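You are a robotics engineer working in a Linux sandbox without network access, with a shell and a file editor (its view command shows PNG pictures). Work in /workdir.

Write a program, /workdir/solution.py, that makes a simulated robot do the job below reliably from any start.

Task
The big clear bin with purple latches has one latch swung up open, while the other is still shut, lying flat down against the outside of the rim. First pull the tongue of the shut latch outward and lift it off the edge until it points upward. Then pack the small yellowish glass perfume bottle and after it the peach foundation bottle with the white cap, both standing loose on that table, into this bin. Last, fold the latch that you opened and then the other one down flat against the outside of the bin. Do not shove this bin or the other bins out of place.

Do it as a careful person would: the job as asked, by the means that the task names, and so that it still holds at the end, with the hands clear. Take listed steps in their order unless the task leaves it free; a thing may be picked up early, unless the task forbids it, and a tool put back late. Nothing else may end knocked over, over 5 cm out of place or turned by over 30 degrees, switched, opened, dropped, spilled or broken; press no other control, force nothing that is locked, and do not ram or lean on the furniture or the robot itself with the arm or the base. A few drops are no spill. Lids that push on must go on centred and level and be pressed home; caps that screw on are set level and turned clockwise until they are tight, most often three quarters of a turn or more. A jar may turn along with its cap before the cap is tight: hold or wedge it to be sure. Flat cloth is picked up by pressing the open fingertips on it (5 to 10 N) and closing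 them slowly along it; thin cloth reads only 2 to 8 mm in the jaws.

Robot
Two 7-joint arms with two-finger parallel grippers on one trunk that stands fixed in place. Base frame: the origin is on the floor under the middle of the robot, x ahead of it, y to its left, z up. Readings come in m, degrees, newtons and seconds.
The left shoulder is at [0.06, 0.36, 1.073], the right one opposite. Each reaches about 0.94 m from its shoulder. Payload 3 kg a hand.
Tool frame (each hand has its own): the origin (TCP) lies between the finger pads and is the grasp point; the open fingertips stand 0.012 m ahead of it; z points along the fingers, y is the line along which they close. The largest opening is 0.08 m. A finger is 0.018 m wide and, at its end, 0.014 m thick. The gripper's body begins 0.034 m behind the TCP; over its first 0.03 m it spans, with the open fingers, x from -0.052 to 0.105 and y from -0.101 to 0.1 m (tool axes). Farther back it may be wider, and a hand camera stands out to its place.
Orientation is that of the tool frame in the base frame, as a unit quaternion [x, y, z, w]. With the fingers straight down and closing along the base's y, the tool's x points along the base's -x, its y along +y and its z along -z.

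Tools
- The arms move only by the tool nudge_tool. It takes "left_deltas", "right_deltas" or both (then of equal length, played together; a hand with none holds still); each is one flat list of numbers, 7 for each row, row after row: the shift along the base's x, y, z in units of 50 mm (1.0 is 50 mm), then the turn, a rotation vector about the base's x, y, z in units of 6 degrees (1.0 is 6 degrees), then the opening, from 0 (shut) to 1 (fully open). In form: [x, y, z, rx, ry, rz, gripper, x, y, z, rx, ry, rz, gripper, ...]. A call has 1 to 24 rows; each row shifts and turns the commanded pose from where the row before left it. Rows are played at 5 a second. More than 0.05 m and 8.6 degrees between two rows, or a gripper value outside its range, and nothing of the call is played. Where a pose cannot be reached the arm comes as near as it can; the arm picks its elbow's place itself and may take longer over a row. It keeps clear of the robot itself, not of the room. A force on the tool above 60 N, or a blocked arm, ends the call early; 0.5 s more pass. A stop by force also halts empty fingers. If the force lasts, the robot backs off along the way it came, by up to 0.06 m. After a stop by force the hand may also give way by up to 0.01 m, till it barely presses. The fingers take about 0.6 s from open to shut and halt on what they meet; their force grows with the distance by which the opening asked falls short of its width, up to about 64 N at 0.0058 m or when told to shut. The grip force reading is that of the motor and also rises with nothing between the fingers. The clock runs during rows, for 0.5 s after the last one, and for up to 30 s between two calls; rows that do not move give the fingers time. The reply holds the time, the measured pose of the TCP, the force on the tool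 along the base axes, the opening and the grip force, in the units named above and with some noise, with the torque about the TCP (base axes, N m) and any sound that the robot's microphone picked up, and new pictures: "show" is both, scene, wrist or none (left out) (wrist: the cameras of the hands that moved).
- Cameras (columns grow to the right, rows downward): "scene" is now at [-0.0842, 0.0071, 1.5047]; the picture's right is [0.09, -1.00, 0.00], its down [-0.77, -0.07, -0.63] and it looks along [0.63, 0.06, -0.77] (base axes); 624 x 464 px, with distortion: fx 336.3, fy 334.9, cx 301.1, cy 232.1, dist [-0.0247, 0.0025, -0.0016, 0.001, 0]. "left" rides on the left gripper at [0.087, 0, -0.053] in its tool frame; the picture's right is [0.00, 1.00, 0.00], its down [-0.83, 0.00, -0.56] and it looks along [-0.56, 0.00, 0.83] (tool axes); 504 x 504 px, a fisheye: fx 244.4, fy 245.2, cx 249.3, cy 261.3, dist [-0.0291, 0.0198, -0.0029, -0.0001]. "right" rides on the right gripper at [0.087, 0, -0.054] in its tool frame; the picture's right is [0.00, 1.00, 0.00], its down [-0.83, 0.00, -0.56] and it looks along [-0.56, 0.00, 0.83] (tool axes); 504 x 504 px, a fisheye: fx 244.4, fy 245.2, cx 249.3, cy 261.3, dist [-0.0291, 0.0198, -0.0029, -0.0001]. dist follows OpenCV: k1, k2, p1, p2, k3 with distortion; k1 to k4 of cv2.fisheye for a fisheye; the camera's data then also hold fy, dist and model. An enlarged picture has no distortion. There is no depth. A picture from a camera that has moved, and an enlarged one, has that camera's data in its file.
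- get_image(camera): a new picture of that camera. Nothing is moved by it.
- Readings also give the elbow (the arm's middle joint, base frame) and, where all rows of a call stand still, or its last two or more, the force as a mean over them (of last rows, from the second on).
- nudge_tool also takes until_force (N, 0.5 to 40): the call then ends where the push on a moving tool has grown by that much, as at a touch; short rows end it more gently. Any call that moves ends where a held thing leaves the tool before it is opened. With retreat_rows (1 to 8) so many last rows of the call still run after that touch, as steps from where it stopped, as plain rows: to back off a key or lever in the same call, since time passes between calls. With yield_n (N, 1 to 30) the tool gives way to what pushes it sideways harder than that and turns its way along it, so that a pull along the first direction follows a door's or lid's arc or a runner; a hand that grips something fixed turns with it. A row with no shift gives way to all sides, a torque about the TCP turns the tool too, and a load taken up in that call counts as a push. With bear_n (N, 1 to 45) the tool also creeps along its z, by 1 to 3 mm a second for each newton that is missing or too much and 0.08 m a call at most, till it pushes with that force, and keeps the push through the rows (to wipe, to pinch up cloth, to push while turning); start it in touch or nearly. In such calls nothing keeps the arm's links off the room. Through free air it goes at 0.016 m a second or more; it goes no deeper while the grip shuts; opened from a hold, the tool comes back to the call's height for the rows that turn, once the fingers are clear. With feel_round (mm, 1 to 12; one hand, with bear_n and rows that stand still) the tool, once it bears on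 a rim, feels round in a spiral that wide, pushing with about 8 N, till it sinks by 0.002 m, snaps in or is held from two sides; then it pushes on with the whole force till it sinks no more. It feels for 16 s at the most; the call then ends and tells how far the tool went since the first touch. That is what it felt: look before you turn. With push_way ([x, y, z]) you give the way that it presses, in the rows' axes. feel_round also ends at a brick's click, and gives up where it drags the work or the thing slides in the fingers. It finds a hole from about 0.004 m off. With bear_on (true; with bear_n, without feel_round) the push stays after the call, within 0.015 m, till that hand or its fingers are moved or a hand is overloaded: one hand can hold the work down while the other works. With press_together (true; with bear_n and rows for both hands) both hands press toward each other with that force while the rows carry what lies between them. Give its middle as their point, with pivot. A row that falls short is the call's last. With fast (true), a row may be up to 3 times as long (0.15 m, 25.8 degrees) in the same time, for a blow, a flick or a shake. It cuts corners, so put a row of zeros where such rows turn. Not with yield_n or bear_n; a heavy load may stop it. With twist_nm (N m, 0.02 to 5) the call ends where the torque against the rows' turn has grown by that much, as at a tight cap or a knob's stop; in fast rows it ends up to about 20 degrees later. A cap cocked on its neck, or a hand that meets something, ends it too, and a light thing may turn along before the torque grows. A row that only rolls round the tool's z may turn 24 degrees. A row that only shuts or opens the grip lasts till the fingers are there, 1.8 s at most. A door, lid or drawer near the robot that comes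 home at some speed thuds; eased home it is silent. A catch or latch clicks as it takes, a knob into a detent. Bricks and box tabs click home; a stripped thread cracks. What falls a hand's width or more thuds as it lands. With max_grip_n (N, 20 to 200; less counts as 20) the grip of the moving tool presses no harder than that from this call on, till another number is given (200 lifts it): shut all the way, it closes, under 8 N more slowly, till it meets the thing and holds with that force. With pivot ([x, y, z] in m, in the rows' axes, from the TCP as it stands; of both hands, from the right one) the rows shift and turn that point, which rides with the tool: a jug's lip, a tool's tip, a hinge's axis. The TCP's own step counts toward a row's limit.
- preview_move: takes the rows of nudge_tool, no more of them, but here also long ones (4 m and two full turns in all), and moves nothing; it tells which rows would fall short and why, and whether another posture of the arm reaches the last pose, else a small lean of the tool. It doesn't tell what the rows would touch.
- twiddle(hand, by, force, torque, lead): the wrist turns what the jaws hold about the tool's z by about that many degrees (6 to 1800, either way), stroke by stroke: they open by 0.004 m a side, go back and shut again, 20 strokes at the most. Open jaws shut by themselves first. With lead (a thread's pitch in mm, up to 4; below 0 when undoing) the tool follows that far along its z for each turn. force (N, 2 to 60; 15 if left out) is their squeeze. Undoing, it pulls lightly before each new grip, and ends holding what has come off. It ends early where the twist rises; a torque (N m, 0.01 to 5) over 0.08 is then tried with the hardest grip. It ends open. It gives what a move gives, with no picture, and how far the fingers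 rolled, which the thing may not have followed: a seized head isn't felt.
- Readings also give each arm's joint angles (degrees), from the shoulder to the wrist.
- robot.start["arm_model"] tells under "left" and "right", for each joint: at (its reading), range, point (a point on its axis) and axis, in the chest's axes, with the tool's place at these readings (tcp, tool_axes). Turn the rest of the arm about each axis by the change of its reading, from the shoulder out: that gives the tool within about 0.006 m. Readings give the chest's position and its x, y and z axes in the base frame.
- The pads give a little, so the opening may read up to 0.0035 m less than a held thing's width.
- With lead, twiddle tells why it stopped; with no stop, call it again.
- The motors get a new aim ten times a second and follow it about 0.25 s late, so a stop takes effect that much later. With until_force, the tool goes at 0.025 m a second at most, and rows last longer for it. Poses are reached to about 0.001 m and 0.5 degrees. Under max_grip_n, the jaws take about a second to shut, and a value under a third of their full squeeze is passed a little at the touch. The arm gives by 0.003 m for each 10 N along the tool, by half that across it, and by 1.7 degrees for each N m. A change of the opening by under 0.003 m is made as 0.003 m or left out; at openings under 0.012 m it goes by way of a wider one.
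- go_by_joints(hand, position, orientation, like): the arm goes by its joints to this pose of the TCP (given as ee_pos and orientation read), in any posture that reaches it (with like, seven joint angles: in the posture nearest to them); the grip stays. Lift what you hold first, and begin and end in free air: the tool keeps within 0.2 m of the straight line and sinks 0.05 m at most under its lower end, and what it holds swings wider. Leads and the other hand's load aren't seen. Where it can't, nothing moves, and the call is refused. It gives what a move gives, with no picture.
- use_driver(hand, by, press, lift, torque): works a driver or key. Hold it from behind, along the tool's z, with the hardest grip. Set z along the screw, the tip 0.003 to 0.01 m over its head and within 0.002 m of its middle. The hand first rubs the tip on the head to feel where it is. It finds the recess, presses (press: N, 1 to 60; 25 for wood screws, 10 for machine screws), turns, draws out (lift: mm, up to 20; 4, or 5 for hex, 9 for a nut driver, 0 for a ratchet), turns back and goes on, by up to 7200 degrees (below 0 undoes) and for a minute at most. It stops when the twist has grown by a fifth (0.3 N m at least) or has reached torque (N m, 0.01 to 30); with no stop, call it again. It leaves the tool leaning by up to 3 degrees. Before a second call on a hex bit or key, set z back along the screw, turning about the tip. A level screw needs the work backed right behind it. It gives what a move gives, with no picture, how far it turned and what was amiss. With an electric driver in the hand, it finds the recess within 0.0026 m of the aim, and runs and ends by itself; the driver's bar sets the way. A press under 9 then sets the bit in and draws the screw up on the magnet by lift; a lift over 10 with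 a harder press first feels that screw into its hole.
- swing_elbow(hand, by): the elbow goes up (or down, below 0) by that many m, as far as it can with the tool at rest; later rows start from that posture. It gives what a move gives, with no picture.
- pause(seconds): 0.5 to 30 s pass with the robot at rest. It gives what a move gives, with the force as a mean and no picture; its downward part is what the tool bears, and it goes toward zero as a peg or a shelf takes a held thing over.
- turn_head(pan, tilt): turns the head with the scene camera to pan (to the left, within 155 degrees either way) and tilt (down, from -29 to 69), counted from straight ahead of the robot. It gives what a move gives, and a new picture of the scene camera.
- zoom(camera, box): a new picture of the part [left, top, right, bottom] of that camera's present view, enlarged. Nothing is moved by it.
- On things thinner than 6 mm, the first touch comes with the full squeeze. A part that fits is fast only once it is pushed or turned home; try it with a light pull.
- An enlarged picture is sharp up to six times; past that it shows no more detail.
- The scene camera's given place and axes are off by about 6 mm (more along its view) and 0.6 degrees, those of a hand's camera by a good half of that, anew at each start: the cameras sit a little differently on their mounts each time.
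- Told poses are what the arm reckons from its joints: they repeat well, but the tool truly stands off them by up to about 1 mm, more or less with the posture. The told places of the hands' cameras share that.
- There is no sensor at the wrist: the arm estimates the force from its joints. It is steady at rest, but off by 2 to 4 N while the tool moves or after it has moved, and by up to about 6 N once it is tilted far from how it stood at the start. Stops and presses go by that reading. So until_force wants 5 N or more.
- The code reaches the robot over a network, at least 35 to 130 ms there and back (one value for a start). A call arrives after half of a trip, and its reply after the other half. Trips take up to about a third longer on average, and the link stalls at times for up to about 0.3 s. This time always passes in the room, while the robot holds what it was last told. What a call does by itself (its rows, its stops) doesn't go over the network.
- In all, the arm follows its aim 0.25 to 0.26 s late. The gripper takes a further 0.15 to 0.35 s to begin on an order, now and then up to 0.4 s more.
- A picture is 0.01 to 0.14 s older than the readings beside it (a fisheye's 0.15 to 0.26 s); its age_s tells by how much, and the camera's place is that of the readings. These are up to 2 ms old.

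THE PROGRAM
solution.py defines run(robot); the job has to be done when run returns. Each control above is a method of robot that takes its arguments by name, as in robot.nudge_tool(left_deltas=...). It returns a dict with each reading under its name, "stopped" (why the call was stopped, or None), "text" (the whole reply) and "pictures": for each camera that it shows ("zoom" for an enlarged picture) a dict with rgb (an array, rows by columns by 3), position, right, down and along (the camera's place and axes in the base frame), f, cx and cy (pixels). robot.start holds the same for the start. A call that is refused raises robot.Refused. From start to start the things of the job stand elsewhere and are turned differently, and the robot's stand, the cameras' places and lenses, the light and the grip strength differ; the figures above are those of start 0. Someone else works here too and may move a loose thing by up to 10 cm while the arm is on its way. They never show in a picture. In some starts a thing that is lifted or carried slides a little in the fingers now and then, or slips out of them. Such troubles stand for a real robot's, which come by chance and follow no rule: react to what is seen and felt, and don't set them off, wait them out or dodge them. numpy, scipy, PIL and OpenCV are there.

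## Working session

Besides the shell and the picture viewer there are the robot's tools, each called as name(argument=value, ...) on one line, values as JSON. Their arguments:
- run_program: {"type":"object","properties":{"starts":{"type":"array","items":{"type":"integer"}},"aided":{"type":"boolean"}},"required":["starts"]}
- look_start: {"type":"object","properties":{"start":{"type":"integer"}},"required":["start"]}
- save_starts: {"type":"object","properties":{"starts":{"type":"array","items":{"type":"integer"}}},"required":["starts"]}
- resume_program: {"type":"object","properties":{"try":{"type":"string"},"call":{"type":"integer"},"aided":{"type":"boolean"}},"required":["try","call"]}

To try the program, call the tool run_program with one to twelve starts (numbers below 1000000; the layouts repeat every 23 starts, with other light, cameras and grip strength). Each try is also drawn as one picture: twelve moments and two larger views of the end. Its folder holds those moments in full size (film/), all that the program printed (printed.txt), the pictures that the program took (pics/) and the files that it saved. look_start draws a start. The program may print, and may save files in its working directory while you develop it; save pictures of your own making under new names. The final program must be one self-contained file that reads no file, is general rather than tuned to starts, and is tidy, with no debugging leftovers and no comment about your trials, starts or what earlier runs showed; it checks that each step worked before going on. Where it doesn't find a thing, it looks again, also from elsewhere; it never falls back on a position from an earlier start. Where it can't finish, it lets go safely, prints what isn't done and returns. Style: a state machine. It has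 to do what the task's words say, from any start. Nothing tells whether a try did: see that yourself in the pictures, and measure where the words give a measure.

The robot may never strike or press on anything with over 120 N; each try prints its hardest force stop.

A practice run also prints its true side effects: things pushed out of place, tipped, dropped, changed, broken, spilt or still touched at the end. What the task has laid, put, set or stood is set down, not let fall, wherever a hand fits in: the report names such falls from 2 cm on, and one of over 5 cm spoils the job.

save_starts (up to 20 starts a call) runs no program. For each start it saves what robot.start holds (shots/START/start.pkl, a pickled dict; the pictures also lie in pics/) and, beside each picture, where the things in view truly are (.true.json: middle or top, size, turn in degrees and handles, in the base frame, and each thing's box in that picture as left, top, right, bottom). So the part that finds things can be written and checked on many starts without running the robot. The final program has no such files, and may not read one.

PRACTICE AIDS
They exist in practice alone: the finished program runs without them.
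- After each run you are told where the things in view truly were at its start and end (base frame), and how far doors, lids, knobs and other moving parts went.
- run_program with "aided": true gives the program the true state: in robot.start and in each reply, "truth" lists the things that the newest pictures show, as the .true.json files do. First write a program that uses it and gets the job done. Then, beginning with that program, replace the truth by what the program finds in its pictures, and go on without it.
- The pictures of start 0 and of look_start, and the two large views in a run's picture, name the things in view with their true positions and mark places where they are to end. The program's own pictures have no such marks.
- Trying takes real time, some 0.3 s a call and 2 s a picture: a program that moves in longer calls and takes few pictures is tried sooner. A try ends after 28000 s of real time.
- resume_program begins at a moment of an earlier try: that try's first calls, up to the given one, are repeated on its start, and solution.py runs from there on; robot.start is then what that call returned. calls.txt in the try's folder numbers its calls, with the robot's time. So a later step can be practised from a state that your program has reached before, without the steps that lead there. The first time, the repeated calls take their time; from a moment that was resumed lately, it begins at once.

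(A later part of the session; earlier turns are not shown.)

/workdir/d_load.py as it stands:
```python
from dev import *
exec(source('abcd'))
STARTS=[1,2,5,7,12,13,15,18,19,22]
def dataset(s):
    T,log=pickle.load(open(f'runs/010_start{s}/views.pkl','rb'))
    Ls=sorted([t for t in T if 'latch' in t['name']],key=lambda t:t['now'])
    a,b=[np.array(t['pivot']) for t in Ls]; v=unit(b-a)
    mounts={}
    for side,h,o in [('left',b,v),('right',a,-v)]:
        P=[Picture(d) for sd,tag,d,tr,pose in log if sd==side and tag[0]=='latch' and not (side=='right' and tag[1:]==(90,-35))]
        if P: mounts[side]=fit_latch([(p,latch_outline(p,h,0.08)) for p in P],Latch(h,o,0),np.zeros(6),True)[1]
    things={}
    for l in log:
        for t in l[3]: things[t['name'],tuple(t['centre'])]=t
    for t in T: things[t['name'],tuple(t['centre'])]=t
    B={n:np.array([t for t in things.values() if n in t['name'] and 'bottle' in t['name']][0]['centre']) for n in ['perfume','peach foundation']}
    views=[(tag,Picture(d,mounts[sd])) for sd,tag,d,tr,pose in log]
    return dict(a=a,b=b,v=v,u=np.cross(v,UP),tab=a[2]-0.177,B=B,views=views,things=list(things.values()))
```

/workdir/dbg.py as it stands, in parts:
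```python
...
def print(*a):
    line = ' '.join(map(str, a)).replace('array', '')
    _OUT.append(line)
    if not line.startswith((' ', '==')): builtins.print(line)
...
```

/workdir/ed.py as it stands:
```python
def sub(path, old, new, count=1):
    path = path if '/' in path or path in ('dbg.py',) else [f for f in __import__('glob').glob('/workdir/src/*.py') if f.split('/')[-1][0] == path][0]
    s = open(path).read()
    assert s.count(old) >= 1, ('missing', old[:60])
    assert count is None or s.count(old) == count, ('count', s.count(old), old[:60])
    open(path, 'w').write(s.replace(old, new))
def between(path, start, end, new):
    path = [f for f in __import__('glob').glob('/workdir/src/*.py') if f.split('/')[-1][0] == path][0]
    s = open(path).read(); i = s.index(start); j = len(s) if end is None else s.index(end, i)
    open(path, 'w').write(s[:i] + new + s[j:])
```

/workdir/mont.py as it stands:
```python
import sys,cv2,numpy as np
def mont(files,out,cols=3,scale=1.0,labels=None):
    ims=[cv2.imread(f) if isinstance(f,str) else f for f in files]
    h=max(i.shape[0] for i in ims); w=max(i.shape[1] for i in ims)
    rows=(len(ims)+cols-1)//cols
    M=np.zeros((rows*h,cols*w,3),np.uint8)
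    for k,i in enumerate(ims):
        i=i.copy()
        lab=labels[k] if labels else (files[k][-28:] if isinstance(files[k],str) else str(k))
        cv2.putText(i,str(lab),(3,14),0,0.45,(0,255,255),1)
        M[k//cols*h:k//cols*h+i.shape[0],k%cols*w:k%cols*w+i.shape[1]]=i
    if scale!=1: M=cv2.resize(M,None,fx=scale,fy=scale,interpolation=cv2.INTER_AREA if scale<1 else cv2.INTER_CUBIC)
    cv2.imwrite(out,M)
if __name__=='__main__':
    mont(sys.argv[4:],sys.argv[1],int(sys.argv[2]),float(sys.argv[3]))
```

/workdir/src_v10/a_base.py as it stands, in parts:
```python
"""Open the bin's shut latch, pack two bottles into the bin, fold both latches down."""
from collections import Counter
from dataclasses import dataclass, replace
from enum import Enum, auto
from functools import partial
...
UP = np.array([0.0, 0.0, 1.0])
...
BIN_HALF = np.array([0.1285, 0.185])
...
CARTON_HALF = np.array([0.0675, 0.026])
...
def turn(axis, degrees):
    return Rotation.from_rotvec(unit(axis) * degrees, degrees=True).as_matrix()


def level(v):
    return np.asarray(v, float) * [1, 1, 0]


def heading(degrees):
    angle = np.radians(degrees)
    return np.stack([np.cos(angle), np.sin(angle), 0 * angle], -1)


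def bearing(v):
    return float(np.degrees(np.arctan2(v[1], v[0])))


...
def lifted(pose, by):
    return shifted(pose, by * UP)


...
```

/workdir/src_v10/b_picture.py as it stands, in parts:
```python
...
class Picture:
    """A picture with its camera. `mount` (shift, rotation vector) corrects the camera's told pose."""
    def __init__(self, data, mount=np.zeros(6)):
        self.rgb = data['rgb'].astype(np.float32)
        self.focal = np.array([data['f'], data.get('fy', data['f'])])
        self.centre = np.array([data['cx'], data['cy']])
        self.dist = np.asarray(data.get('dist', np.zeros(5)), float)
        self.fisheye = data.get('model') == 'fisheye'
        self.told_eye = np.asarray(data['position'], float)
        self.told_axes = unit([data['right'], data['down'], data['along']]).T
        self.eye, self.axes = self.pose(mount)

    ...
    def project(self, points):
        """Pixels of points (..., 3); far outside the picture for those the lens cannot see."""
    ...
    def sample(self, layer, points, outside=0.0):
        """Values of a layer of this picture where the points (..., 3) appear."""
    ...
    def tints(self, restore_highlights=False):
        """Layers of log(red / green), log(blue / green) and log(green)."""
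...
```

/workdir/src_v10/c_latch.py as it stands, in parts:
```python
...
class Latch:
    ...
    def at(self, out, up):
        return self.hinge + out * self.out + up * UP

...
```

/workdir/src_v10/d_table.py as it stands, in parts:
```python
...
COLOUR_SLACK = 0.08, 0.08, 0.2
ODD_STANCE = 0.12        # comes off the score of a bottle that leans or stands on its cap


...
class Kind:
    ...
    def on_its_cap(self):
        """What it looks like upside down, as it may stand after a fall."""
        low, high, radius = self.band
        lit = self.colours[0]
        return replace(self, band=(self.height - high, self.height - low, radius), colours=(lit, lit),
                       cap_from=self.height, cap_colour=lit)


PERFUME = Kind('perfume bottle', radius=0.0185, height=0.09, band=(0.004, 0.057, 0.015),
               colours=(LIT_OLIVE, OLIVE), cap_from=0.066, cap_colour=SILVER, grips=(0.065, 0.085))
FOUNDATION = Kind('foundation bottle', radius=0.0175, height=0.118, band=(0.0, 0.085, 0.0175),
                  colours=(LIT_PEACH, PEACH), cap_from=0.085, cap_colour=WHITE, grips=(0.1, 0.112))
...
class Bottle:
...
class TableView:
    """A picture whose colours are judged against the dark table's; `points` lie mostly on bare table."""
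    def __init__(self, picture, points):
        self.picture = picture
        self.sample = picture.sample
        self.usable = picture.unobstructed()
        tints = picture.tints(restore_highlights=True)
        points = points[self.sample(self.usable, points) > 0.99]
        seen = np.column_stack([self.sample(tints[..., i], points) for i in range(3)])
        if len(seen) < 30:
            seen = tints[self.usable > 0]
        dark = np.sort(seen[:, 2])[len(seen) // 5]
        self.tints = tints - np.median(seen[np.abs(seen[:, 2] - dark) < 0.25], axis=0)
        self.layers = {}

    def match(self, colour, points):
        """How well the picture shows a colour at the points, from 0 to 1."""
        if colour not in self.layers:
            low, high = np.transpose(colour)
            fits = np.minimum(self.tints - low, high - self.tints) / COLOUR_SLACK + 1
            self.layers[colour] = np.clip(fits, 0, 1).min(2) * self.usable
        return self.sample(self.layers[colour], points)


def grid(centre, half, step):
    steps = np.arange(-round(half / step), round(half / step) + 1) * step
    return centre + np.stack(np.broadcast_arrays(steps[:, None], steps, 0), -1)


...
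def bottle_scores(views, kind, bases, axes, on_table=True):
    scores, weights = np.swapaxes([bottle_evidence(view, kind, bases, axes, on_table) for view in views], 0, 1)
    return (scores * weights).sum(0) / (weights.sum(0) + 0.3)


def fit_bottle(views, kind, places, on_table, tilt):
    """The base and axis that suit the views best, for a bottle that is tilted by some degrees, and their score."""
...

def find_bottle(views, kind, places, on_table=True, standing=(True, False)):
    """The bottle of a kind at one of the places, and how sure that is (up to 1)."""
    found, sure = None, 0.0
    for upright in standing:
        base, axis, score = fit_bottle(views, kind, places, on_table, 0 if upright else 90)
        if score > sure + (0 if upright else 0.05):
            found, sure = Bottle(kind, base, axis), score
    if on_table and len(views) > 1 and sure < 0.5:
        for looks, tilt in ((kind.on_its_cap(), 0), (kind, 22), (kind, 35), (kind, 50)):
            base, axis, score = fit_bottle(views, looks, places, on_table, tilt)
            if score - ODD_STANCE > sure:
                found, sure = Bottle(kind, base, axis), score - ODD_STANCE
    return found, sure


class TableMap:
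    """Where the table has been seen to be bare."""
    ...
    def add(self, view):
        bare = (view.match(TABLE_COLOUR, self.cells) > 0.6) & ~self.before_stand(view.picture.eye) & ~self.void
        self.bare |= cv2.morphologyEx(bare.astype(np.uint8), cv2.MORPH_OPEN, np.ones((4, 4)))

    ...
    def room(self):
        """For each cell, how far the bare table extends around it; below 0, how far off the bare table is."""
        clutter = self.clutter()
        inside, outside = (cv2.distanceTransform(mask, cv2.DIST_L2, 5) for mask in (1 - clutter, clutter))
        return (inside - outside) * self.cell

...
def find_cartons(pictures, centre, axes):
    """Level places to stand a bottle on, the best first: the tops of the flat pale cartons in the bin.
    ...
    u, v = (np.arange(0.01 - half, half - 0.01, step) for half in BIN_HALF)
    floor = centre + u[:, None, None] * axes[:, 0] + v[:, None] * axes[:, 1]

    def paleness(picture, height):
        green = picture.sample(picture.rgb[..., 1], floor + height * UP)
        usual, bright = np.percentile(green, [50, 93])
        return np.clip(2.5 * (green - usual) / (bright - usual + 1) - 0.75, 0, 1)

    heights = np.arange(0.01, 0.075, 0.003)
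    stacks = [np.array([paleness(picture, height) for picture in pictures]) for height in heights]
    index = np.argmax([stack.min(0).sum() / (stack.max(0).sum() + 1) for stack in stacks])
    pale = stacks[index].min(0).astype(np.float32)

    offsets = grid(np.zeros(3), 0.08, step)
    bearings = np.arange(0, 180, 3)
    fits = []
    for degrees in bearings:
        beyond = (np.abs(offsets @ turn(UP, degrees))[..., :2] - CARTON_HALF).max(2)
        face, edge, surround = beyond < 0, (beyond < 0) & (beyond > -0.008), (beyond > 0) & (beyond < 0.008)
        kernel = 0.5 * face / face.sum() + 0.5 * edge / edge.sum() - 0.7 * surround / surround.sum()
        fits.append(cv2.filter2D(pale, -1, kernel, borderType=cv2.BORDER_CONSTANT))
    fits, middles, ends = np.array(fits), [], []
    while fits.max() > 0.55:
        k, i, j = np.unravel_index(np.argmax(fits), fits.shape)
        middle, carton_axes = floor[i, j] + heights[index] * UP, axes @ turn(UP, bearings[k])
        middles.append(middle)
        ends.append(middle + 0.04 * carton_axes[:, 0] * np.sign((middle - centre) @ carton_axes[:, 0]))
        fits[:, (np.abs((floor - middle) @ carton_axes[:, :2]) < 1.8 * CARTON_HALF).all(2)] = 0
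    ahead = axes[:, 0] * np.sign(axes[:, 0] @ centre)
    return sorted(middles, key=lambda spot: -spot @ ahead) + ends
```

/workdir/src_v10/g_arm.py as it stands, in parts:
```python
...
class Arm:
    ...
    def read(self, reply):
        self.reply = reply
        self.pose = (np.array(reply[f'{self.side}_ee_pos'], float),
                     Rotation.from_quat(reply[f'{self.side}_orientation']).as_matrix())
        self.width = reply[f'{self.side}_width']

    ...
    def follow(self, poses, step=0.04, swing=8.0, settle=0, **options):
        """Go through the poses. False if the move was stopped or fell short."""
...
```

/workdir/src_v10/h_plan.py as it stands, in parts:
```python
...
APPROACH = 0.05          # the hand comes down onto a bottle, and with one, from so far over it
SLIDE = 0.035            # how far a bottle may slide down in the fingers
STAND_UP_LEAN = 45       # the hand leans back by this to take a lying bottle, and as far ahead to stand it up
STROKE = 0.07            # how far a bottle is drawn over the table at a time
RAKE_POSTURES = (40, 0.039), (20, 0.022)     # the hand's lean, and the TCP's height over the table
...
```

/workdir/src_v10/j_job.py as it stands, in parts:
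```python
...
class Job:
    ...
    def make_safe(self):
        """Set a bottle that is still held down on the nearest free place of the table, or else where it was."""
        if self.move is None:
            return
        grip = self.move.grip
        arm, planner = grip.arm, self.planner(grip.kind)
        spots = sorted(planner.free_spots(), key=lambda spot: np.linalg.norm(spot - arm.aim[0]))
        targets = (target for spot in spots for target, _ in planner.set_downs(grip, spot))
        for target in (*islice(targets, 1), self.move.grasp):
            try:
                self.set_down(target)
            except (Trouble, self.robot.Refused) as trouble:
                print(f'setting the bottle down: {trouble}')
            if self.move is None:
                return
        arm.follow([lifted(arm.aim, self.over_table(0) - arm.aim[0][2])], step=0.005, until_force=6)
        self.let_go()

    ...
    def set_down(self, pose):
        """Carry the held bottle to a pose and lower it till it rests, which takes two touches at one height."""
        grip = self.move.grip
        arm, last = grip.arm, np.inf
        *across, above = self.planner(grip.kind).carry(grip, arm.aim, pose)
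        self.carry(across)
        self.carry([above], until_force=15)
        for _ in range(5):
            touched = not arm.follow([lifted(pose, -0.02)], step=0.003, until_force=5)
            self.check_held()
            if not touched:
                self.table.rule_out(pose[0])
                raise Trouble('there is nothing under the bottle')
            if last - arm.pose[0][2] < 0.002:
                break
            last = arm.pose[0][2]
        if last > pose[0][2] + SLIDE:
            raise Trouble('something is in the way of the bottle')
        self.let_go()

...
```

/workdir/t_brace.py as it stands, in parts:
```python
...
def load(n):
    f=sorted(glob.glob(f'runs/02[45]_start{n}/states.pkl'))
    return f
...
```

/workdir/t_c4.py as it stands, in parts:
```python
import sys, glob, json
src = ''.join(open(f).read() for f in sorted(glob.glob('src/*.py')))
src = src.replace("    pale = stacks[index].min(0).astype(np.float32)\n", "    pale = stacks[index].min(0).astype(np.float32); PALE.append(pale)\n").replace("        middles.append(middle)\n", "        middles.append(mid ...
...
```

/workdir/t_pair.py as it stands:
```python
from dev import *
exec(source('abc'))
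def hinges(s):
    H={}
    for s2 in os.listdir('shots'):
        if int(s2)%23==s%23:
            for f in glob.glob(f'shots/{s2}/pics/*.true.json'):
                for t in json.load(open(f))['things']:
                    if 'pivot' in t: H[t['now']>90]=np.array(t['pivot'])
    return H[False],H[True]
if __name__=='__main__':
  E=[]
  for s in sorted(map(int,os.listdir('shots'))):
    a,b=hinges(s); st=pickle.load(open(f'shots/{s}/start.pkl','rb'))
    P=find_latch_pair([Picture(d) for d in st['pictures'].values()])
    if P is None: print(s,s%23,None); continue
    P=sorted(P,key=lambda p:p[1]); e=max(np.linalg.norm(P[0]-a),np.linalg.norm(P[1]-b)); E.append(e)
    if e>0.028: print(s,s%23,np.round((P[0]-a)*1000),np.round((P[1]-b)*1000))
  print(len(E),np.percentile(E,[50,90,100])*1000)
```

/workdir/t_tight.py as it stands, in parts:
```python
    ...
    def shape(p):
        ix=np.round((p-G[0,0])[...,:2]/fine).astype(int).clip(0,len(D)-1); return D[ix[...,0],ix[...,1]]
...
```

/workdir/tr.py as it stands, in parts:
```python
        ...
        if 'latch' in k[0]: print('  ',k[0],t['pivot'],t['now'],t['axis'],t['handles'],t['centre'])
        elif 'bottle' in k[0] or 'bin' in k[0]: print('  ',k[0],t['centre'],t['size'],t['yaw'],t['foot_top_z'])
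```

```bash
cd /workdir && export OMP_NUM_THREADS=1 && cat > t_c5.py <<'EOF'
# collect carton picture pairs
import sys, glob, json, pickle
exec(''.join(open(f).read() for f in sorted(glob.glob('src/*.py'))))
B = {}
for l in range(23):
    for f in glob.glob(f'shots/{l}/pics/*.true.json'):
        t = json.load(open(f)); t = t if isinstance(t, list) else t['things']
        for x in t:
            if x['name'] == 'brow kit bin': B[l] = (np.array([*x['centre'][:2], x['foot_top_z'][0]]), turn(UP, x['yaw']))
out = []
for r in sorted(glob.glob('runs/*')):
    l = int(r.split('start')[1].split('_')[0]) % 23; c, ax = B[l]
    fs = sorted(glob.glob(r + '/pics/*t.png'), key=lambda f: int(f.split('/')[-1].split('_')[0]))
    hit = []
    for f in fs:
        try: d = json.load(open(f.replace('.png', '.json')))
        except Exception: continue
        loc = (np.array(d['position']) - c) @ ax
        ok = abs(loc[2] - 0.334) < 0.006 and abs(abs(loc[0]) - 0.087) < 0.03 and abs(abs(loc[1]) - 0.06) < 0.02 and d['along'][2] < -0.81
        hit = hit + [f] if ok else []
        if len(hit) == 2: out.append((r, hit, c, ax)); hit = []
seen = Counter(); keep = []
for o in out:
    seen[o[0].split('start')[1]] += 1
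    if seen[o[0].split('start')[1]] <= 2: keep.append(o)
print(len(out), len(keep), len(seen)); pickle.dump(keep, open('v/cartons.pkl', 'wb'))
EOF
python3 t_c5.py
cat > t_c6.py <<'EOF'
import sys, glob, json, pickle, time
exec(''.join(open(f).read() for f in sorted(glob.glob(sys.argv[1] + '/*.py'))))
np.set_printoptions(precision=3, suppress=True, linewidth=200)
def P(f):
    d = json.load(open(f.replace('.png', '.json'))); d['rgb'] = cv2.imread(f)[..., ::-1]; return Picture(d)
E = []; t0 = time.time(); K = pickle.load(open('v/cartons.pkl', 'rb')); first = set(); short = []
TRUE = np.array([[0.031, 0.054], [-0.040, 0.065]])
for r, fs, c, ax in K:
    s = find_cartons([P(f) for f in fs], c, ax); n = len(s) // 2
    isfirst = r not in first; first.add(r)
    if n < 2: short.append((r[5:], n, isfirst))
    if not n: continue
    loc = (np.array(s[:n]) - c) @ ax
    E.append((1000 * (loc[0, 2] - 0.052), 1000 * min(cdist(loc[:, :2], T).min(1).max() for T in (TRUE, -TRUE)), r[5:]))
h = np.array([e[0] for e in E]); xy = np.array([e[1] for e in E])
print(len(K), '%.1fs each' % ((time.time() - t0) / len(K)), 'h', np.percentile(h, [0, 5, 50, 95, 100]).round(), 'xy', np.percentile(xy, [50, 95, 100]).round()); print('short', short)
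print([(round(e[0]), round(e[1]), e[2]) for e in E if abs(e[0]) > 10 or e[1] > 14])
EOF
python3 t_c6.py src
```

```text
377 234 122
234 0.2s each h [-6. -6.  0.  9. 12.] xy [ 5. 10. 14.]
short [('033_start2302', 1, False), ('052_start500068', 1, False), ('058_start242281', 1, False)]
[(12, 4, '024_start28'), (12, 14, '043_start345003'), (12, 10, '076_start834834'), (12, 10, '076_start834834')]
```

```bash
cd /workdir && export OMP_NUM_THREADS=1 && python3 - <<'EOF'
from ed import *
between('d', "    heights = np.arange(0.01, 0.075, 0.003)", "    while fits.max() > 0.55:", '''    def kernel(degrees):
        beyond = (np.abs(grid(np.zeros(3), 0.08, step) @ turn(UP, degrees))[..., :2] - CARTON_HALF).max(2)
        face, edge, surround = beyond < 0, (beyond < 0) & (beyond > -0.008), (beyond > 0) & (beyond < 0.008)
        return 0.5 * face / face.sum() + 0.5 * edge / edge.sum() - 0.7 * surround / surround.sum()

    bearings = np.arange(0, 180, 3)
    kernels = [kernel(degrees) for degrees in bearings]

    def fits_at(height):
        """How well a carton's top at a height suits the pictures, for each bearing and place."""
        pale = np.min([paleness(picture, height) for picture in pictures], axis=0).astype(np.float32)
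        return np.array([cv2.filter2D(pale, -1, shape, borderType=cv2.BORDER_CONSTANT) for shape in kernels])

    top = max(np.arange(0.01, 0.08, 0.004), key=lambda height: fits_at(height).max())
    fits, middles, ends = fits_at(top), [], []
''')
sub('d', "floor[i, j] + heights[index] * UP", "floor[i, j] + top * UP")
EOF
timeout 570 python3 t_c6.py src
```

```text
234 1.7s each h [-18. -10.  -2.   6.  10.] xy [ 5. 10. 13.]
short [('033_start2302', 1, False), ('052_start500068', 1, False), ('058_start242281', 1, False)]
[(10, 2, '026_start28'), (-14, 4, '033_start2303'), (-14, 7, '040_start6922'), (-14, 7, '040_start6922'), (-18, 6, '043_start368020'), (-14, 4, '043_start368020'), (-14, 13, '066_start854245')]
```

```bash
cd /workdir && export OMP_NUM_THREADS=1 && python3 - <<'EOF'
from ed import *
between('d', "def find_cartons(", None, '''def fit_cartons(pale, places, step):
    """The middles and axes of the carton tops that a map of paleness shows."""
    offsets = grid(np.zeros(3), 0.08, step)
    bearings = np.arange(0, 180, 3)
    fits = []
    for degrees in bearings:
        beyond = (np.abs(offsets @ turn(UP, degrees))[..., :2] - CARTON_HALF).max(2)
        face, edge, surround = beyond < 0, (beyond < 0) & (beyond > -0.008), (beyond > 0) & (beyond < 0.008)
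        kernel = 0.5 * face / face.sum() + 0.5 * edge / edge.sum() - 0.7 * surround / surround.sum()
        fits.append(cv2.filter2D(pale.astype(np.float32), -1, kernel, borderType=cv2.BORDER_CONSTANT))
    fits, cartons = np.array(fits), []
    while fits.max() > 0.55:
        k, i, j = np.unravel_index(np.argmax(fits), fits.shape)
        middle, axes = places[i, j], turn(UP, bearing(places[1, 0] - places[0, 0]) + bearings[k])
        cartons.append((middle, axes))
        fits[:, (np.abs((places - middle) @ axes[:, :2]) < 1.8 * CARTON_HALF).all(2)] = 0
    return cartons


def find_cartons(pictures, centre, bin_axes):
    """Level places to stand a bottle on, the best first: the tops of the flat pale cartons in the bin.

    Their height is where the pictures agree best: first over the whole bin, then around the cartons alone.
    The far carton comes first, being harder to get at. Of a carton's ends, only that toward the wall counts:
    the other may overhang what the carton lies on.
    """
    step = 0.002
    u, v = (np.arange(0.01 - half, half - 0.01, step) for half in BIN_HALF)
    floor = centre + u[:, None, None] * bin_axes[:, 0] + v[:, None] * bin_axes[:, 1]

    def paleness(picture, height):
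        green = picture.sample(picture.rgb[..., 1], floor + height * UP)
        usual, bright = np.percentile(green, [50, 93])
        return np.clip(2.5 * (green - usual) / (bright - usual + 1) - 0.75, 0, 1)

    heights = np.arange(0.01, 0.075, 0.003)
    stacks = np.array([[paleness(picture, height) for picture in pictures] for height in heights])
    in_all, in_any = stacks.min(1), stacks.max(1)
    region = np.ones(floor.shape[:2], bool)
    for _ in range(2):
        index = np.argmax(in_all[:, region].sum(1) / (in_any[:, region].sum(1) + 1))
        cartons = fit_cartons(in_all[index], floor + heights[index] * UP, step)
        if not cartons:
            return []
        region = np.any([(np.abs((floor - middle) @ axes[:, :2]) < CARTON_HALF + [0.02, 0.008]).all(2)
                         for middle, axes in cartons], axis=0)
    ahead = bin_axes[:, 0] * np.sign(bin_axes[:, 0] @ centre)
    middles = sorted((middle for middle, _ in cartons), key=lambda middle: -middle @ ahead)
    return middles + [middle + 0.04 * axes[:, 0] * np.sign((middle - centre) @ axes[:, 0]) for middle, axes in cartons]
''')
EOF
timeout 570 python3 t_c6.py src
```

```text
234 0.3s each h [-9. -6.  0.  6.  9.] xy [ 5. 10. 12.]
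short [('033_start2302', 1, False), ('052_start500068', 1, False), ('058_start242281', 1, False)]
[]
```

```bash
cd /workdir && export OMP_NUM_THREADS=1 && python3 - <<'EOF'
from ed import *
sub('h', '''SLIDE = 0.035            # how far a bottle may slide down in the fingers
''', '''SLIDE = 0.035            # how far a bottle may slide down in the fingers
SOUNDING = 0.04          # how far under the expected height a hand feels for what the bottle is to rest on
''')
sub('j', "arm.follow([lifted(pose, -0.02)], step=0.003, until_force=5)", "arm.follow([lifted(pose, -SOUNDING)], step=0.003, until_force=5)")
import glob, json, numpy as np, cv2
fs = sorted(glob.glob('runs/076_start834834/pics/*.png'), key=lambda f: int(f.split('/')[-1].split('_')[0]))
sel = []
for f in fs:
    d = json.load(open(f.replace('.png', '.json'))); p = np.array(d['position'])
    if p[1] > 0.4 and p[0] < 0.55 and int(f.split('/')[-1].split('_')[0]) > 600: sel.append(f); print(f.split('/')[-1][:-4], p.round(2), end=' | ')
EOF
```

```text
700_left [0.38 0.63 1.02] | 704_left [0.4  0.52 1.02] | 708_left [0.48 0.43 1.02] | 713_left [0.55 0.53 0.94] | 818_left [0.17 0.5  1.18] | 831_left [0.49 0.6  1.02] | 835_left [0.49 0.49 1.02] | 948_left [0.17 0.5  1.18] | 960_left [0.5  0.61 1.02] | 964_left [0.5  0.5  1.02] | 1079_left [0.17 0.5  1.18] | 1092_left [0.5  0.61 1.02] | 1096_left [0.5  0.5  1.02] | 1179_left [0.43 0.64 1.02] | 1183_left [0.44 0.52 1.02] | 1187_left [0.51 0.44 1.02] | 1195_left [0.5  0.51 1.08] | 1199_left [0.47 0.58 1.08] | 1203_left [0.48 0.66 1.08] | 1258_left [0.17 0.5  1.18] | 1270_left [0.4  0.69 1.18] | 1274_left [0.42 0.52 1.18] | 1357_left [0.17 0.5  1.18] | 1369_left [0.4  0.69 1.18] | 1373_left [0.43 0.52 1.18] | 1456_left [0.17 0.5  1.18] | 1468_left [0.4  0.69 1.18] | 1472_left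 [0.42 0.52 1.18] | 
```

```bash
cd /workdir && python3 - <<'EOF'
import cv2, numpy as np
ims = [cv2.imread(f'runs/076_start834834/pics/{n}_left.png')[20:380, 72:432] for n in (1179, 1183, 1199, 1270)]
cv2.imwrite('v/o.png', np.hstack(ims))
EOF
```

```text
(no output)
```

View /workdir/v/o.png

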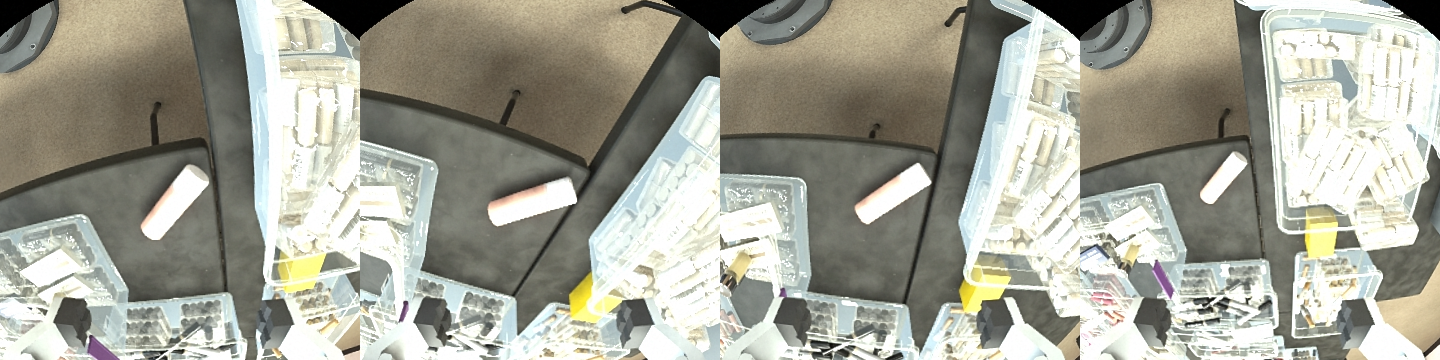

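```bash
cd /workdir && cat t_bot.py; cat t_hi.py | head -40; ls runs/*/log.pkl | wc -l
```

```text
from d_load import *
from mont import mont
ims=[]
for s in STARTS:
    D=dataset(s); around=D['a']-0.15*D['v']; around[2]=D['tab']
    V=[(tag,TableView(p,around)) for tag,p in D['views'] if tag[0] in('table','bottle','bin')]
    sv=[v for t,v in V if t[0]=='table']
    sc=TableView(Picture(pickle.load(open(f'shots/{s}/start.pkl','rb'))['pictures']['scene']),around)
    M=TableMap(around)
    for v in sv: M.add(v)
    o=f'{s:2d}'
    for kind,n in [(PERFUME,'perfume'),(FOUNDATION,'peach foundation')]:
        places=grid(around,0.8,0.005).reshape(-1,3); c=D['B'][n]
        t=time.time(); b,sure=find_bottle(sv,kind,places); t=time.time()-t
        far=places[np.linalg.norm((places-c)[:,:2],axis=1)>0.07]
        b2,s2=find_bottle(sv,kind,far)
        b3,s3=find_bottle(sv,kind,places,standing=[False])
        o+=f' | {n[:4]} {b.standing} {(b.middle-c)[:2]*1000} sure {sure:.2f} other {s2:.2f} lying {s3:.2f} {t:.1f}s'
        cv=[v for t,v in V if t[:2]==('bottle',n.split()[-1])]
        if cv:
            b,sure=find_bottle(cv,kind,grid(np.r_[c[:2],D['tab']],0.12,0.005).reshape(-1,3)); o+=f' close {(b.middle-c)[:2]*1000} {sure:.2f}'
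    print(o)
    c=(D['a']+D['b'])/2; c[2]=D['tab']
    t=time.time(); K=find_cartons([v for t,v in V if t[0]=='bin'],c,np.c_[D['u'],D['v'],UP]); t=time.time()-t
    tk=[np.array(t['centre'])+0.006*UP for t in D['things'] if t['name']=='cream brow kit']
    print('    kits',[min([(k-q)*1000 for q in tk],key=np.linalg.norm).round(0) for k in K],'%.1fs'%t)
    im=np.dstack([M.bare*120,M.clutter()*120,np.clip(M.room()*2000,0,255)]).astype(np.uint8)[::-1,::-1]
    ims.append(im[40:160,20:180].copy())
mont(ims,'v/a.png',4,2.4,STARTS)
from t_pair import *
from mont import mont
from itertools import combinations
for k,r in enumerate(sorted(glob.glob(f'runs/{sys.argv[1]}_start*'))):
    s=int(r.split('start')[1]); a,b=hinges(s)
    fs=[f for f in sorted(glob.glob(r+'/pics/*.png')) if '/000_' not in f][:6]
    P=[Picture(load(f)) for f in fs]; L=find_latch_pair(P)
    worst=0;none=0
    for c in combinations(range(6),4):
        M=find_latch_pair([P[i] for i in c])
        if M: worst=max(worst,np.linalg.norm(M[1].hinge-a),np.linalg.norm(M[0].hinge-b))
        else: none+=1
    S=[]
    for p in P:
        pu=purple_layer(p); parts=[(np.sum(pu[x]-0.1),centroid(x)) for x in blobs(pu>0.13,10)]
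        near=lambda q:[st for st,c in parts if np.linalg.norm(c-p.project(q))<25]
        S.append('%.0f/%.0f/%.0f'%(max(near(a),default=0),max(near(b),default=0),max([st for st,c in parts if min(np.linalg.norm(c-p.project(q)) for q in (a,b))>=25],default=0)))
    print(s,np.round((L[1].hinge-a)*1000),np.round((L[0].hinge-b)*1000),'any4: worst %.0f none %d'%(worst*1000,none),' '.join(S))
    if k==0: mont([cv2.imread(f) for f in fs],'v/a.png',3,0.8,[f[-12:] for f in fs])
167
```

```bash
cd /workdir && export OMP_NUM_THREADS=1 && cat > t_ox.py <<'EOF'
import sys, glob, json, pickle, time
exec(''.join(open(f).read() for f in sorted(glob.glob(sys.argv[1] + '/*.py'))))
np.set_printoptions(precision=2, suppress=True, linewidth=200)
def P(n):
    f = f'runs/076_start834834/pics/{n}_left.png'; d = json.load(open(f.replace('.png', '.json'))); d['rgb'] = cv2.imread(f)[..., ::-1]; return Picture(d)
c = np.array([0.616, 0.596, 0.733]); known = grid(c + [0.03, -0.02, 0], 0.06, 0.01).reshape(-1, 3)
for ns in ((1179, 1183, 1187), (1195, 1199, 1203), (1270, 1274)):
    V = [TableView(P(n), known) for n in ns]
    b, s = find_bottle(V, FOUNDATION, grid(c, 0.15, 0.005).reshape(-1, 3)); print(ns, (b.middle - c) * 1000, bearing(b.axis).round(), '%.2f' % s)
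    if len(sys.argv) > 2:
        v = V[1]; ax = heading(134)
        for a in (-0.03, 0.045):
            for o in (-0.013, -0.007, 0, 0.007, 0.013):
                x, y = v.picture.project(c + 0.0175 * UP + a * ax + o * np.cross(ax, UP)).round().astype(int); print('   ', a, o, v.picture.rgb[y, x], v.tints[y, x])
        x, y = v.picture.project(c + [0.07, 0.02, 0]).round().astype(int); print('   table', v.picture.rgb[y, x]); sys.argv.pop()
EOF
python3 t_ox.py src v
```

```text
Traceback (most recent call last):
  File "/workdir/t_ox.py", line 9, in <module>
    b, s = find_bottle(V, FOUNDATION, grid(c, 0.15, 0.005).reshape(-1, 3)); print(ns, (b.middle - c) * 1000, bearing(b.axis).round(), '%.2f' % s)
                                                                                                             ^^^^^^^^^^^^^^^^^^^^^
AttributeError: 'float' object has no attribute 'round'
```

```bash
cd /workdir && export OMP_NUM_THREADS=1 && sed -i 's/bearing(b.axis).round()/round(bearing(b.axis))/' t_ox.py && python3 t_ox.py src v
```

```text
(1179, 1183, 1187) [ 0.63 -4.67 17.5 ] 132 0.17
    -0.03 -0.013 [255. 255. 238.] [ 0.02 -0.07  1.03]
    -0.03 -0.007 [255. 255. 255.] [0.01 0.1  1.04]
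    -0.03 0 [253. 254. 254.] [0.   0.1  1.03]
    -0.03 0.007 [255. 255. 254.] [0.01 0.09 1.05]
    -0.03 0.013 [255. 255. 255.] [0.01 0.07 0.91]
    0.045 -0.013 [254. 254. 254.] [0.   0.09 1.04]
    0.045 -0.007 [255. 255. 255.] [0.01 0.1  1.05]
    0.045 0 [255. 255. 255.] [0.01 0.1  1.05]
    0.045 0.007 [255. 255. 255.] [0.01 0.09 1.05]
    0.045 0.013 [255. 255. 254.] [0.01 0.07 0.97]
   table [124. 125. 113.]
(1195, 1199, 1203) [ 0.03 -4.67 17.5 ] 132 0.16
(1270, 1274) [ 0.63 -7.37 17.5 ] 132 0.15
```

```bash
cd /workdir && export OMP_NUM_THREADS=1 && python3 - <<'EOF'
from ed import *
sub('a', "from collections import Counter\n", "from collections import Counter\nfrom copy import copy\n")
sub('d', '''ODD_STANCE = 0.12        # comes off the score of a bottle that leans or stands on its cap
''', '''GLARE_MATCH = 0.7        # how well a pixel that is too bright to show its hue may match any hue
ODD_LOOKS = 0.12         # comes off the score of a bottle that leans, stands on its cap or lies in glare
''')
sub('d', '''        self.layers = {}

    def match(''', '''        self.glare = 0.0
        self.layers = {}

    def forgiving_glare(self):
        view = copy(self)
        view.glare = GLARE_MATCH * (cv2.blur(self.picture.rgb, (3, 3))[..., :1] > 248)
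        view.layers = {}
        return view

    def match(''')
sub('d', '''            self.layers[colour] = np.clip''', '''            fits[..., :2] = np.maximum(fits[..., :2], self.glare)
            self.layers[colour] = np.clip''')
sub('d', '''        for looks, tilt in ((kind.on_its_cap(), 0), (kind, 22), (kind, 35), (kind, 50)):
            base, axis, score = fit_bottle(views, looks, places, on_table, tilt)
            if score - ODD_STANCE > sure:
                found, sure = Bottle(kind, base, axis), score - ODD_STANCE
''', '''        odd = [fit_bottle(views, kind.on_its_cap(), places, on_table, 0),
               fit_bottle([view.forgiving_glare() for view in views], kind, places, on_table, 90),
               *(fit_bottle(views, kind, places, on_table, tilt) for tilt in (22, 35, 50))]
        for base, axis, score in odd:
            if score - ODD_LOOKS > sure:
                found, sure = Bottle(kind, base, axis), score - ODD_LOOKS
''')
sub('j', '"""Set a bottle that is still held down on the nearest free place of the table, or else where it was."""', '"""Set a bottle that is still held back on the table: on a free place near where it was, or else there."""')
sub('j', "key=lambda spot: np.linalg.norm(spot - arm.aim[0]))", "key=lambda spot: np.linalg.norm(spot - self.move.grasp[0]))")
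EOF
python3 t_ox.py src
cat > t_ox2.py <<'EOF'
# regression of the finder on logged views, with extra exposure
import sys, glob, json, pickle, time, random
exec(''.join(open(f).read() for f in sorted(glob.glob('src/*.py'))))
def expose(rgb, g):
    lin = -np.log1p(-((rgb + 6.0) / 280) ** 2.2) * g
    return np.clip(280 * (1 - np.exp(-lin)) ** (1 / 2.2) - 6, 0, 255)
cases = []
for r in sorted(glob.glob('runs/0[3-7]*/log.pkl')):
    try: L = pickle.load(open(r, 'rb'))
    except Exception: continue
    got = set()
    for e in L:
        if len(e) < 8 or not e[4] or len(e[2]) != 3 or e[5] is None or e[6] < 0.55: continue
        lying = e[5][1][2] < 0.5; wide = np.linalg.norm(e[3][0] - e[3][1]) > 0.5
        if lying and (e[1], wide) not in got: got.add((e[1], wide)); cases.append((r[5:-8], e, wide))
random.seed(1); random.shuffle(cases); print(len(cases))
part = int(sys.argv[1])
for r, e, wide in cases[part:28:2]:
    kind = PERFUME if 'perf' in e[1] else FOUNDATION; mid = e[5][0] + e[5][1] * kind.height / 2; o = f'{r:16s} {e[1][:4]} {"wide" if wide else "near"}'
    for level_ in (100, 130):
        V = []
        for d, m, png in e[2]:
            rgb = cv2.imdecode(png, 1); p = Picture(dict(d, rgb=rgb), m)
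            t = p.sample(p.rgb[..., 1], e[7]); t = np.median(t[t > 0]); g = np.log1p(-((level_ + 6) / 280) ** 2.2) / np.log1p(-((t + 6) / 280) ** 2.2)
            V.append(TableView(Picture(dict(d, rgb=expose(rgb, g)), m), e[7].astype(float)))
        T = TableMap(np.r_[mid[:2], e[3][0][2]])
        for v in V: T.add(v)
        places = grid(T.around, 0.5 if wide else 0.15, 0.005).reshape(-1, 3); places = places[T.at(T.room(), places) > -0.08]
        old = fit_bottle(V, kind, places, True, 90)[2]
        b, s = find_bottle(V, kind, places)
        far = places[np.linalg.norm(level(places - mid), axis=1) > 0.1]
        fp = fit_bottle([v.forgiving_glare() for v in V], kind, far, True, 90)[2] - ODD_LOOKS
        o += f' | old {old:.2f} new {s:.2f} err {1000 * np.linalg.norm(b.middle - mid):.0f} dir {b.axis @ e[5][1]:.1f} fp {fp:.2f}'
    print(o, 't%.0f' % t)
EOF
(timeout 560 python3 t_ox2.py 0 > v/ox0.txt 2>&1 & timeout 560 python3 t_ox2.py 1 > v/ox1.txt 2>&1; wait); cat v/ox0.txt v/ox1.txt
```

```text
(1179, 1183, 1187) [-9.09 -2.47 17.5 ] 137 0.30
(1195, 1199, 1203) [-5.85 -0.72 17.5 ] 134 0.38
(1270, 1274) [-7.75 -0.42 17.5 ] 134 0.35
63
040_start6917    perf near | old 0.67 new 0.67 err 1 dir 1.0 fp -0.12 | old 0.55 new 0.55 err 1 dir 1.0 fp -0.12 t83
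056_start2302    perf wide | old 0.41 new 0.43 err 0 dir 1.0 fp 0.00 | old 0.09 new 0.35 err 6 dir 1.0 fp 0.04 t40
030_start33      foun near | old 0.31 new 0.50 err 2 dir 1.0 fp -0.05 | old 0.05 new 0.44 err 1 dir 1.0 fp -0.05 t45
040_start6912    perf wide | old 0.67 new 0.67 err 0 dir 1.0 fp 0.17 | old 0.50 new 0.50 err 2 dir 1.0 fp 0.17 t70
040_start6917    foun wide | old 0.50 new 0.50 err 0 dir 1.0 fp 0.00 | old 0.12 new 0.32 err 2 dir 1.0 fp -0.00 t76
065_start4618    foun wide | old 0.20 new 0.50 err 2 dir 1.0 fp -0.01 | old 0.06 new 0.41 err 5 dir -1.0 fp -0.03 t55
052_start500068  foun near | old 0.37 new 0.51 err 1 dir 1.0 fp -0.09 | old 0.12 new 0.47 err 2 dir 1.0 fp -0.07 t62
031_start39      foun wide | old 0.19 new 0.30 err 7 dir -1.0 fp 0.01 | old 0.10 new 0.36 err 5 dir 1.0 fp -0.03 t59
031_start39      foun near | old 0.18 new 0.42 err 0 dir 1.0 fp 0.00 | old 0.12 new 0.40 err 6 dir 1.0 fp -0.04 t63
061_start740846  foun near | old 0.52 new 0.52 err 1 dir 1.0 fp -0.11 | old 0.08 new 0.46 err 1 dir 1.0 fp -0.11 t77
063_start2320    foun near | old 0.56 new 0.56 err 1 dir 1.0 fp -0.05 | old 0.32 new 0.32 err 1 dir 1.0 fp -0.02 t57
065_start4618    perf near | old 0.64 new 0.64 err 1 dir 1.0 fp -0.12 | old 0.44 new 0.53 err 1 dir 1.0 fp -0.00 t56
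040_start6912    perf near | old 0.69 new 0.69 err 0 dir 1.0 fp -0.11 | old 0.56 new 0.56 err 1 dir 1.0 fp -0.09 t70
071_start398217  foun wide | old 0.19 new 0.37 err 0 dir 1.0 fp -0.00 | old 0.09 new 0.32 err 6 dir -1.0 fp -0.02 t65
63
071_start398217  foun near | old 0.21 new 0.33 err 5 dir -1.0 fp -0.06 | old 0.13 new 0.37 err 4 dir -1.0 fp -0.04 t58
031_start25      foun near | old 0.17 new 0.41 err 6 dir -1.0 fp -0.02 | old 0.12 new 0.44 err 6 dir -1.0 fp -0.03 t56
030_start38      foun wide | old 0.28 new 0.56 err 3 dir 1.0 fp 0.04 | old 0.14 new 0.32 err 13 dir -1.0 fp 0.03 t67
055_start500068  foun wide | old 0.18 new 0.40 err 1 dir 1.0 fp -0.04 | old 0.10 new 0.35 err 2 dir -1.0 fp 0.03 t47
064_start2320    perf wide | old 0.68 new 0.68 err 0 dir 1.0 fp 0.01 | old 0.56 new 0.56 err 0 dir 1.0 fp -0.01 t58
033_start2304    perf near | old 0.68 new 0.68 err 0 dir 1.0 fp -0.04 | old 0.45 new 0.50 err 1 dir 1.0 fp 0.00 t47
030_start33      foun wide | old 0.14 new 0.38 err 3 dir 1.0 fp 0.02 | old 0.12 new 0.12 err 233 dir -0.6 fp 0.03 t58
033_start2304    perf wide | old 0.66 new 0.66 err 1 dir 1.0 fp 0.00 | old 0.43 new 0.50 err 2 dir 1.0 fp 0.22 t48
063_start2320    foun wide | old 0.47 new 0.51 err 1 dir 1.0 fp -0.03 | old 0.11 new 0.40 err 1 dir 1.0 fp -0.03 t58
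032_start38      foun wide | old 0.57 new 0.57 err 4 dir 1.0 fp 0.05 | old 0.12 new 0.32 err 5 dir -1.0 fp 0.03 t67
065_start4618    perf wide | old 0.65 new 0.65 err 0 dir 1.0 fp -0.01 | old 0.34 new 0.49 err 1 dir 1.0 fp 0.02 t53
065_start4600    perf wide | old 0.52 new 0.52 err 1 dir 1.0 fp -0.03 | old 0.24 new 0.38 err 1 dir 1.0 fp 0.04 t68
065_start4609    foun near | old 0.37 new 0.45 err 2 dir 1.0 fp 0.03 | old 0.10 new 0.43 err 5 dir -1.0 fp -0.04 t56
033_start2307    foun near | old 0.18 new 0.49 err 0 dir 1.0 fp -0.12 | old 0.07 new 0.46 err 0 dir 1.0 fp -0.12 t42
```

```bash
cd /workdir && export OMP_NUM_THREADS=1 && python3 - <<'EOF'
from ed import *
sub('d', "GLARE_MATCH = 0.7        #", "GLARE_MATCH = 0.85       #")
sub('d', '''        odd = [fit_bottle(views, kind.on_its_cap(), places, on_table, 0),
               fit_bottle([view.forgiving_glare() for view in views], kind, places, on_table, 90),
''', '''        odd = [fit_in_glare(views, kind, places),
               fit_bottle(views, kind.on_its_cap(), places, on_table, 0),
''')
sub('d', '''def find_bottle(''', '''def fit_in_glare(views, kind, places):
    """The same for a lying bottle that is overexposed. What is left of its hue tells which end is the cap."""
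    base, axis, score = fit_bottle([view.forgiving_glare() for view in views], kind, places, True, 90)
    bases, axes = np.array([base, base + kind.height * axis]), np.array([axis, -axis])
    better = np.argmax(bottle_scores(views, kind, bases, axes))
    return bases[better], axes[better], score


def find_bottle(''')
EOF
python3 t_ox.py src
(timeout 560 python3 t_ox2.py 0 > v/ox0.txt 2>&1 & timeout 560 python3 t_ox2.py 1 > v/ox1.txt 2>&1; wait); cat v/ox0.txt v/ox1.txt | cut -c17- | sed 's/old //g; s/new //g; s/err /e/g; s/dir /d/g'
```

```text
(1179, 1183, 1187) [-8.45 -0.42 17.5 ] 134 0.36
(1195, 1199, 1203) [-6.45 -0.82 17.5 ] 134 0.45
(1270, 1274) [-8.45 -0.12 17.5 ] 134 0.42

 perf near | 0.67 0.67 e1 d1.0 fp -0.12 | 0.55 0.55 e1 d1.0 fp -0.12 t83
 perf wide | 0.41 0.47 e1 d1.0 fp 0.03 | 0.09 0.43 e6 d1.0 fp 0.07 t40
 foun near | 0.31 0.58 e2 d1.0 fp -0.05 | 0.05 0.56 e1 d1.0 fp -0.05 t45
 perf wide | 0.67 0.67 e0 d1.0 fp 0.17 | 0.50 0.50 e2 d1.0 fp 0.17 t70
 foun wide | 0.50 0.50 e0 d1.0 fp 0.06 | 0.12 0.37 e1 d1.0 fp -0.00 t76
 foun wide | 0.20 0.57 e2 d1.0 fp -0.01 | 0.06 0.52 e4 d1.0 fp -0.01 t55
 foun near | 0.37 0.58 e1 d1.0 fp -0.08 | 0.12 0.55 e2 d1.0 fp -0.06 t62
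 foun wide | 0.19 0.37 e7 d1.0 fp 0.01 | 0.10 0.44 e7 d1.0 fp -0.04 t59
 foun near | 0.18 0.55 e0 d1.0 fp 0.00 | 0.12 0.48 e1 d1.0 fp -0.03 t63
 foun near | 0.52 0.52 e1 d1.0 fp -0.11 | 0.08 0.55 e1 d1.0 fp -0.11 t77
 foun near | 0.56 0.56 e1 d1.0 fp -0.04 | 0.32 0.36 e4 d1.0 fp 0.01 t57
 perf near | 0.64 0.64 e1 d1.0 fp -0.12 | 0.44 0.59 e1 d1.0 fp 0.02 t56
 perf near | 0.69 0.69 e0 d1.0 fp -0.11 | 0.56 0.56 e1 d1.0 fp -0.08 t70
 foun wide | 0.19 0.36 e3 d1.0 fp -0.00 | 0.09 0.41 e6 d1.0 fp -0.02 t65

 foun near | 0.21 0.40 e5 d1.0 fp -0.05 | 0.13 0.46 e4 d1.0 fp -0.02 t58
 foun near | 0.17 0.51 e6 d1.0 fp -0.00 | 0.12 0.55 e6 d1.0 fp -0.01 t56
 foun wide | 0.28 0.59 e3 d1.0 fp 0.05 | 0.14 0.41 e12 d1.0 fp 0.03 t67
 foun wide | 0.18 0.45 e1 d1.0 fp -0.03 | 0.10 0.45 e2 d1.0 fp 0.06 t47
 perf wide | 0.68 0.68 e0 d1.0 fp 0.03 | 0.56 0.56 e0 d1.0 fp 0.01 t58
 perf near | 0.68 0.68 e0 d1.0 fp -0.03 | 0.45 0.55 e1 d1.0 fp 0.04 t47
 foun wide | 0.14 0.44 e3 d1.0 fp 0.06 | 0.12 0.12 e233 d-0.6 fp 0.04 t58
 perf wide | 0.66 0.66 e1 d1.0 fp 0.03 | 0.43 0.55 e2 d1.0 fp 0.31 t48
 foun wide | 0.47 0.54 e1 d1.0 fp 0.01 | 0.11 0.49 e1 d1.0 fp -0.02 t58
 foun wide | 0.57 0.57 e4 d1.0 fp 0.06 | 0.12 0.41 e5 d1.0 fp 0.04 t67
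 perf wide | 0.65 0.65 e0 d1.0 fp 0.02 | 0.34 0.55 e1 d1.0 fp 0.05 t53
 perf wide | 0.52 0.52 e1 d1.0 fp -0.01 | 0.24 0.43 e1 d1.0 fp 0.08 t68
 foun near | 0.37 0.51 e2 d1.0 fp 0.03 | 0.10 0.55 e5 d1.0 fp -0.02 t56
 foun near | 0.18 0.56 e0 d1.0 fp -0.12 | 0.07 0.56 e0 d1.0 fp -0.12 t42
```

```bash
cd /workdir && export OMP_NUM_THREADS=1 && sed -e 's/lying = e\[5\]\[1\]\[2\] < 0.5/lying = e[5][1][2] > 0.99/' -e 's/for level_ in (100, 130)/for level_ in (22, 100, 130)/' -e 's/cases\[part:28:2\]/cases[part:72:2]/' -e '/old = fit_bottle/d' -e '/far = places/d' -e '/fp = fit_bottle/d' -e "s/o += f' | old.*/o += f' | {s:.2f} e{1000 * np.linalg.norm(b.middle - mid):.0f}' + (' BAD' if s < 0.42 or np.linalg.norm(b.middle - mid) > 0.005 else '')/" t_ox2.py > t_ox3.py; (timeout 560 python3 -u t_ox3.py 0 > v/ox0.txt 2>&1 & timeout 560 python3 -u t_ox3.py 1 > v/ox1.txt 2>&1; wait); cat v/ox0.txt v/ox1.txt | wc -l; grep -h "BAD\|Error" v/ox0.txt v/ox1.txt
```

```text
74
056_start2302    perf near | 0.55 e0 | 0.32 e2 BAD | 0.16 e2 BAD t33
065_start4600    foun near | 0.78 e0 | 0.79 e0 | 0.40 e1 BAD t70
033_start2311    foun wide | 0.85 e0 | 0.62 e1 | 0.41 e5 BAD t43
033_start2300    foun near | 0.76 e0 | 0.51 e0 | 0.35 e3 BAD t36
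```

```bash
cd /workdir && export OMP_NUM_THREADS=1 && cat src/*.py > solution.py && python3 lint.py && rm -rf src_v11 && cp -r src src_v11 && cp solution.py solution_clean_v11.py && python3 -c "print([n % 23 for n in (611342, 297615, 458120, 839207, 172938, 745561, 563084, 928473, 384756, 651209, 219867)])"
```

```text
1866 lines
[2, 18, 6, 6, 1, 16, 21, 9, 12, 10, 10]
```

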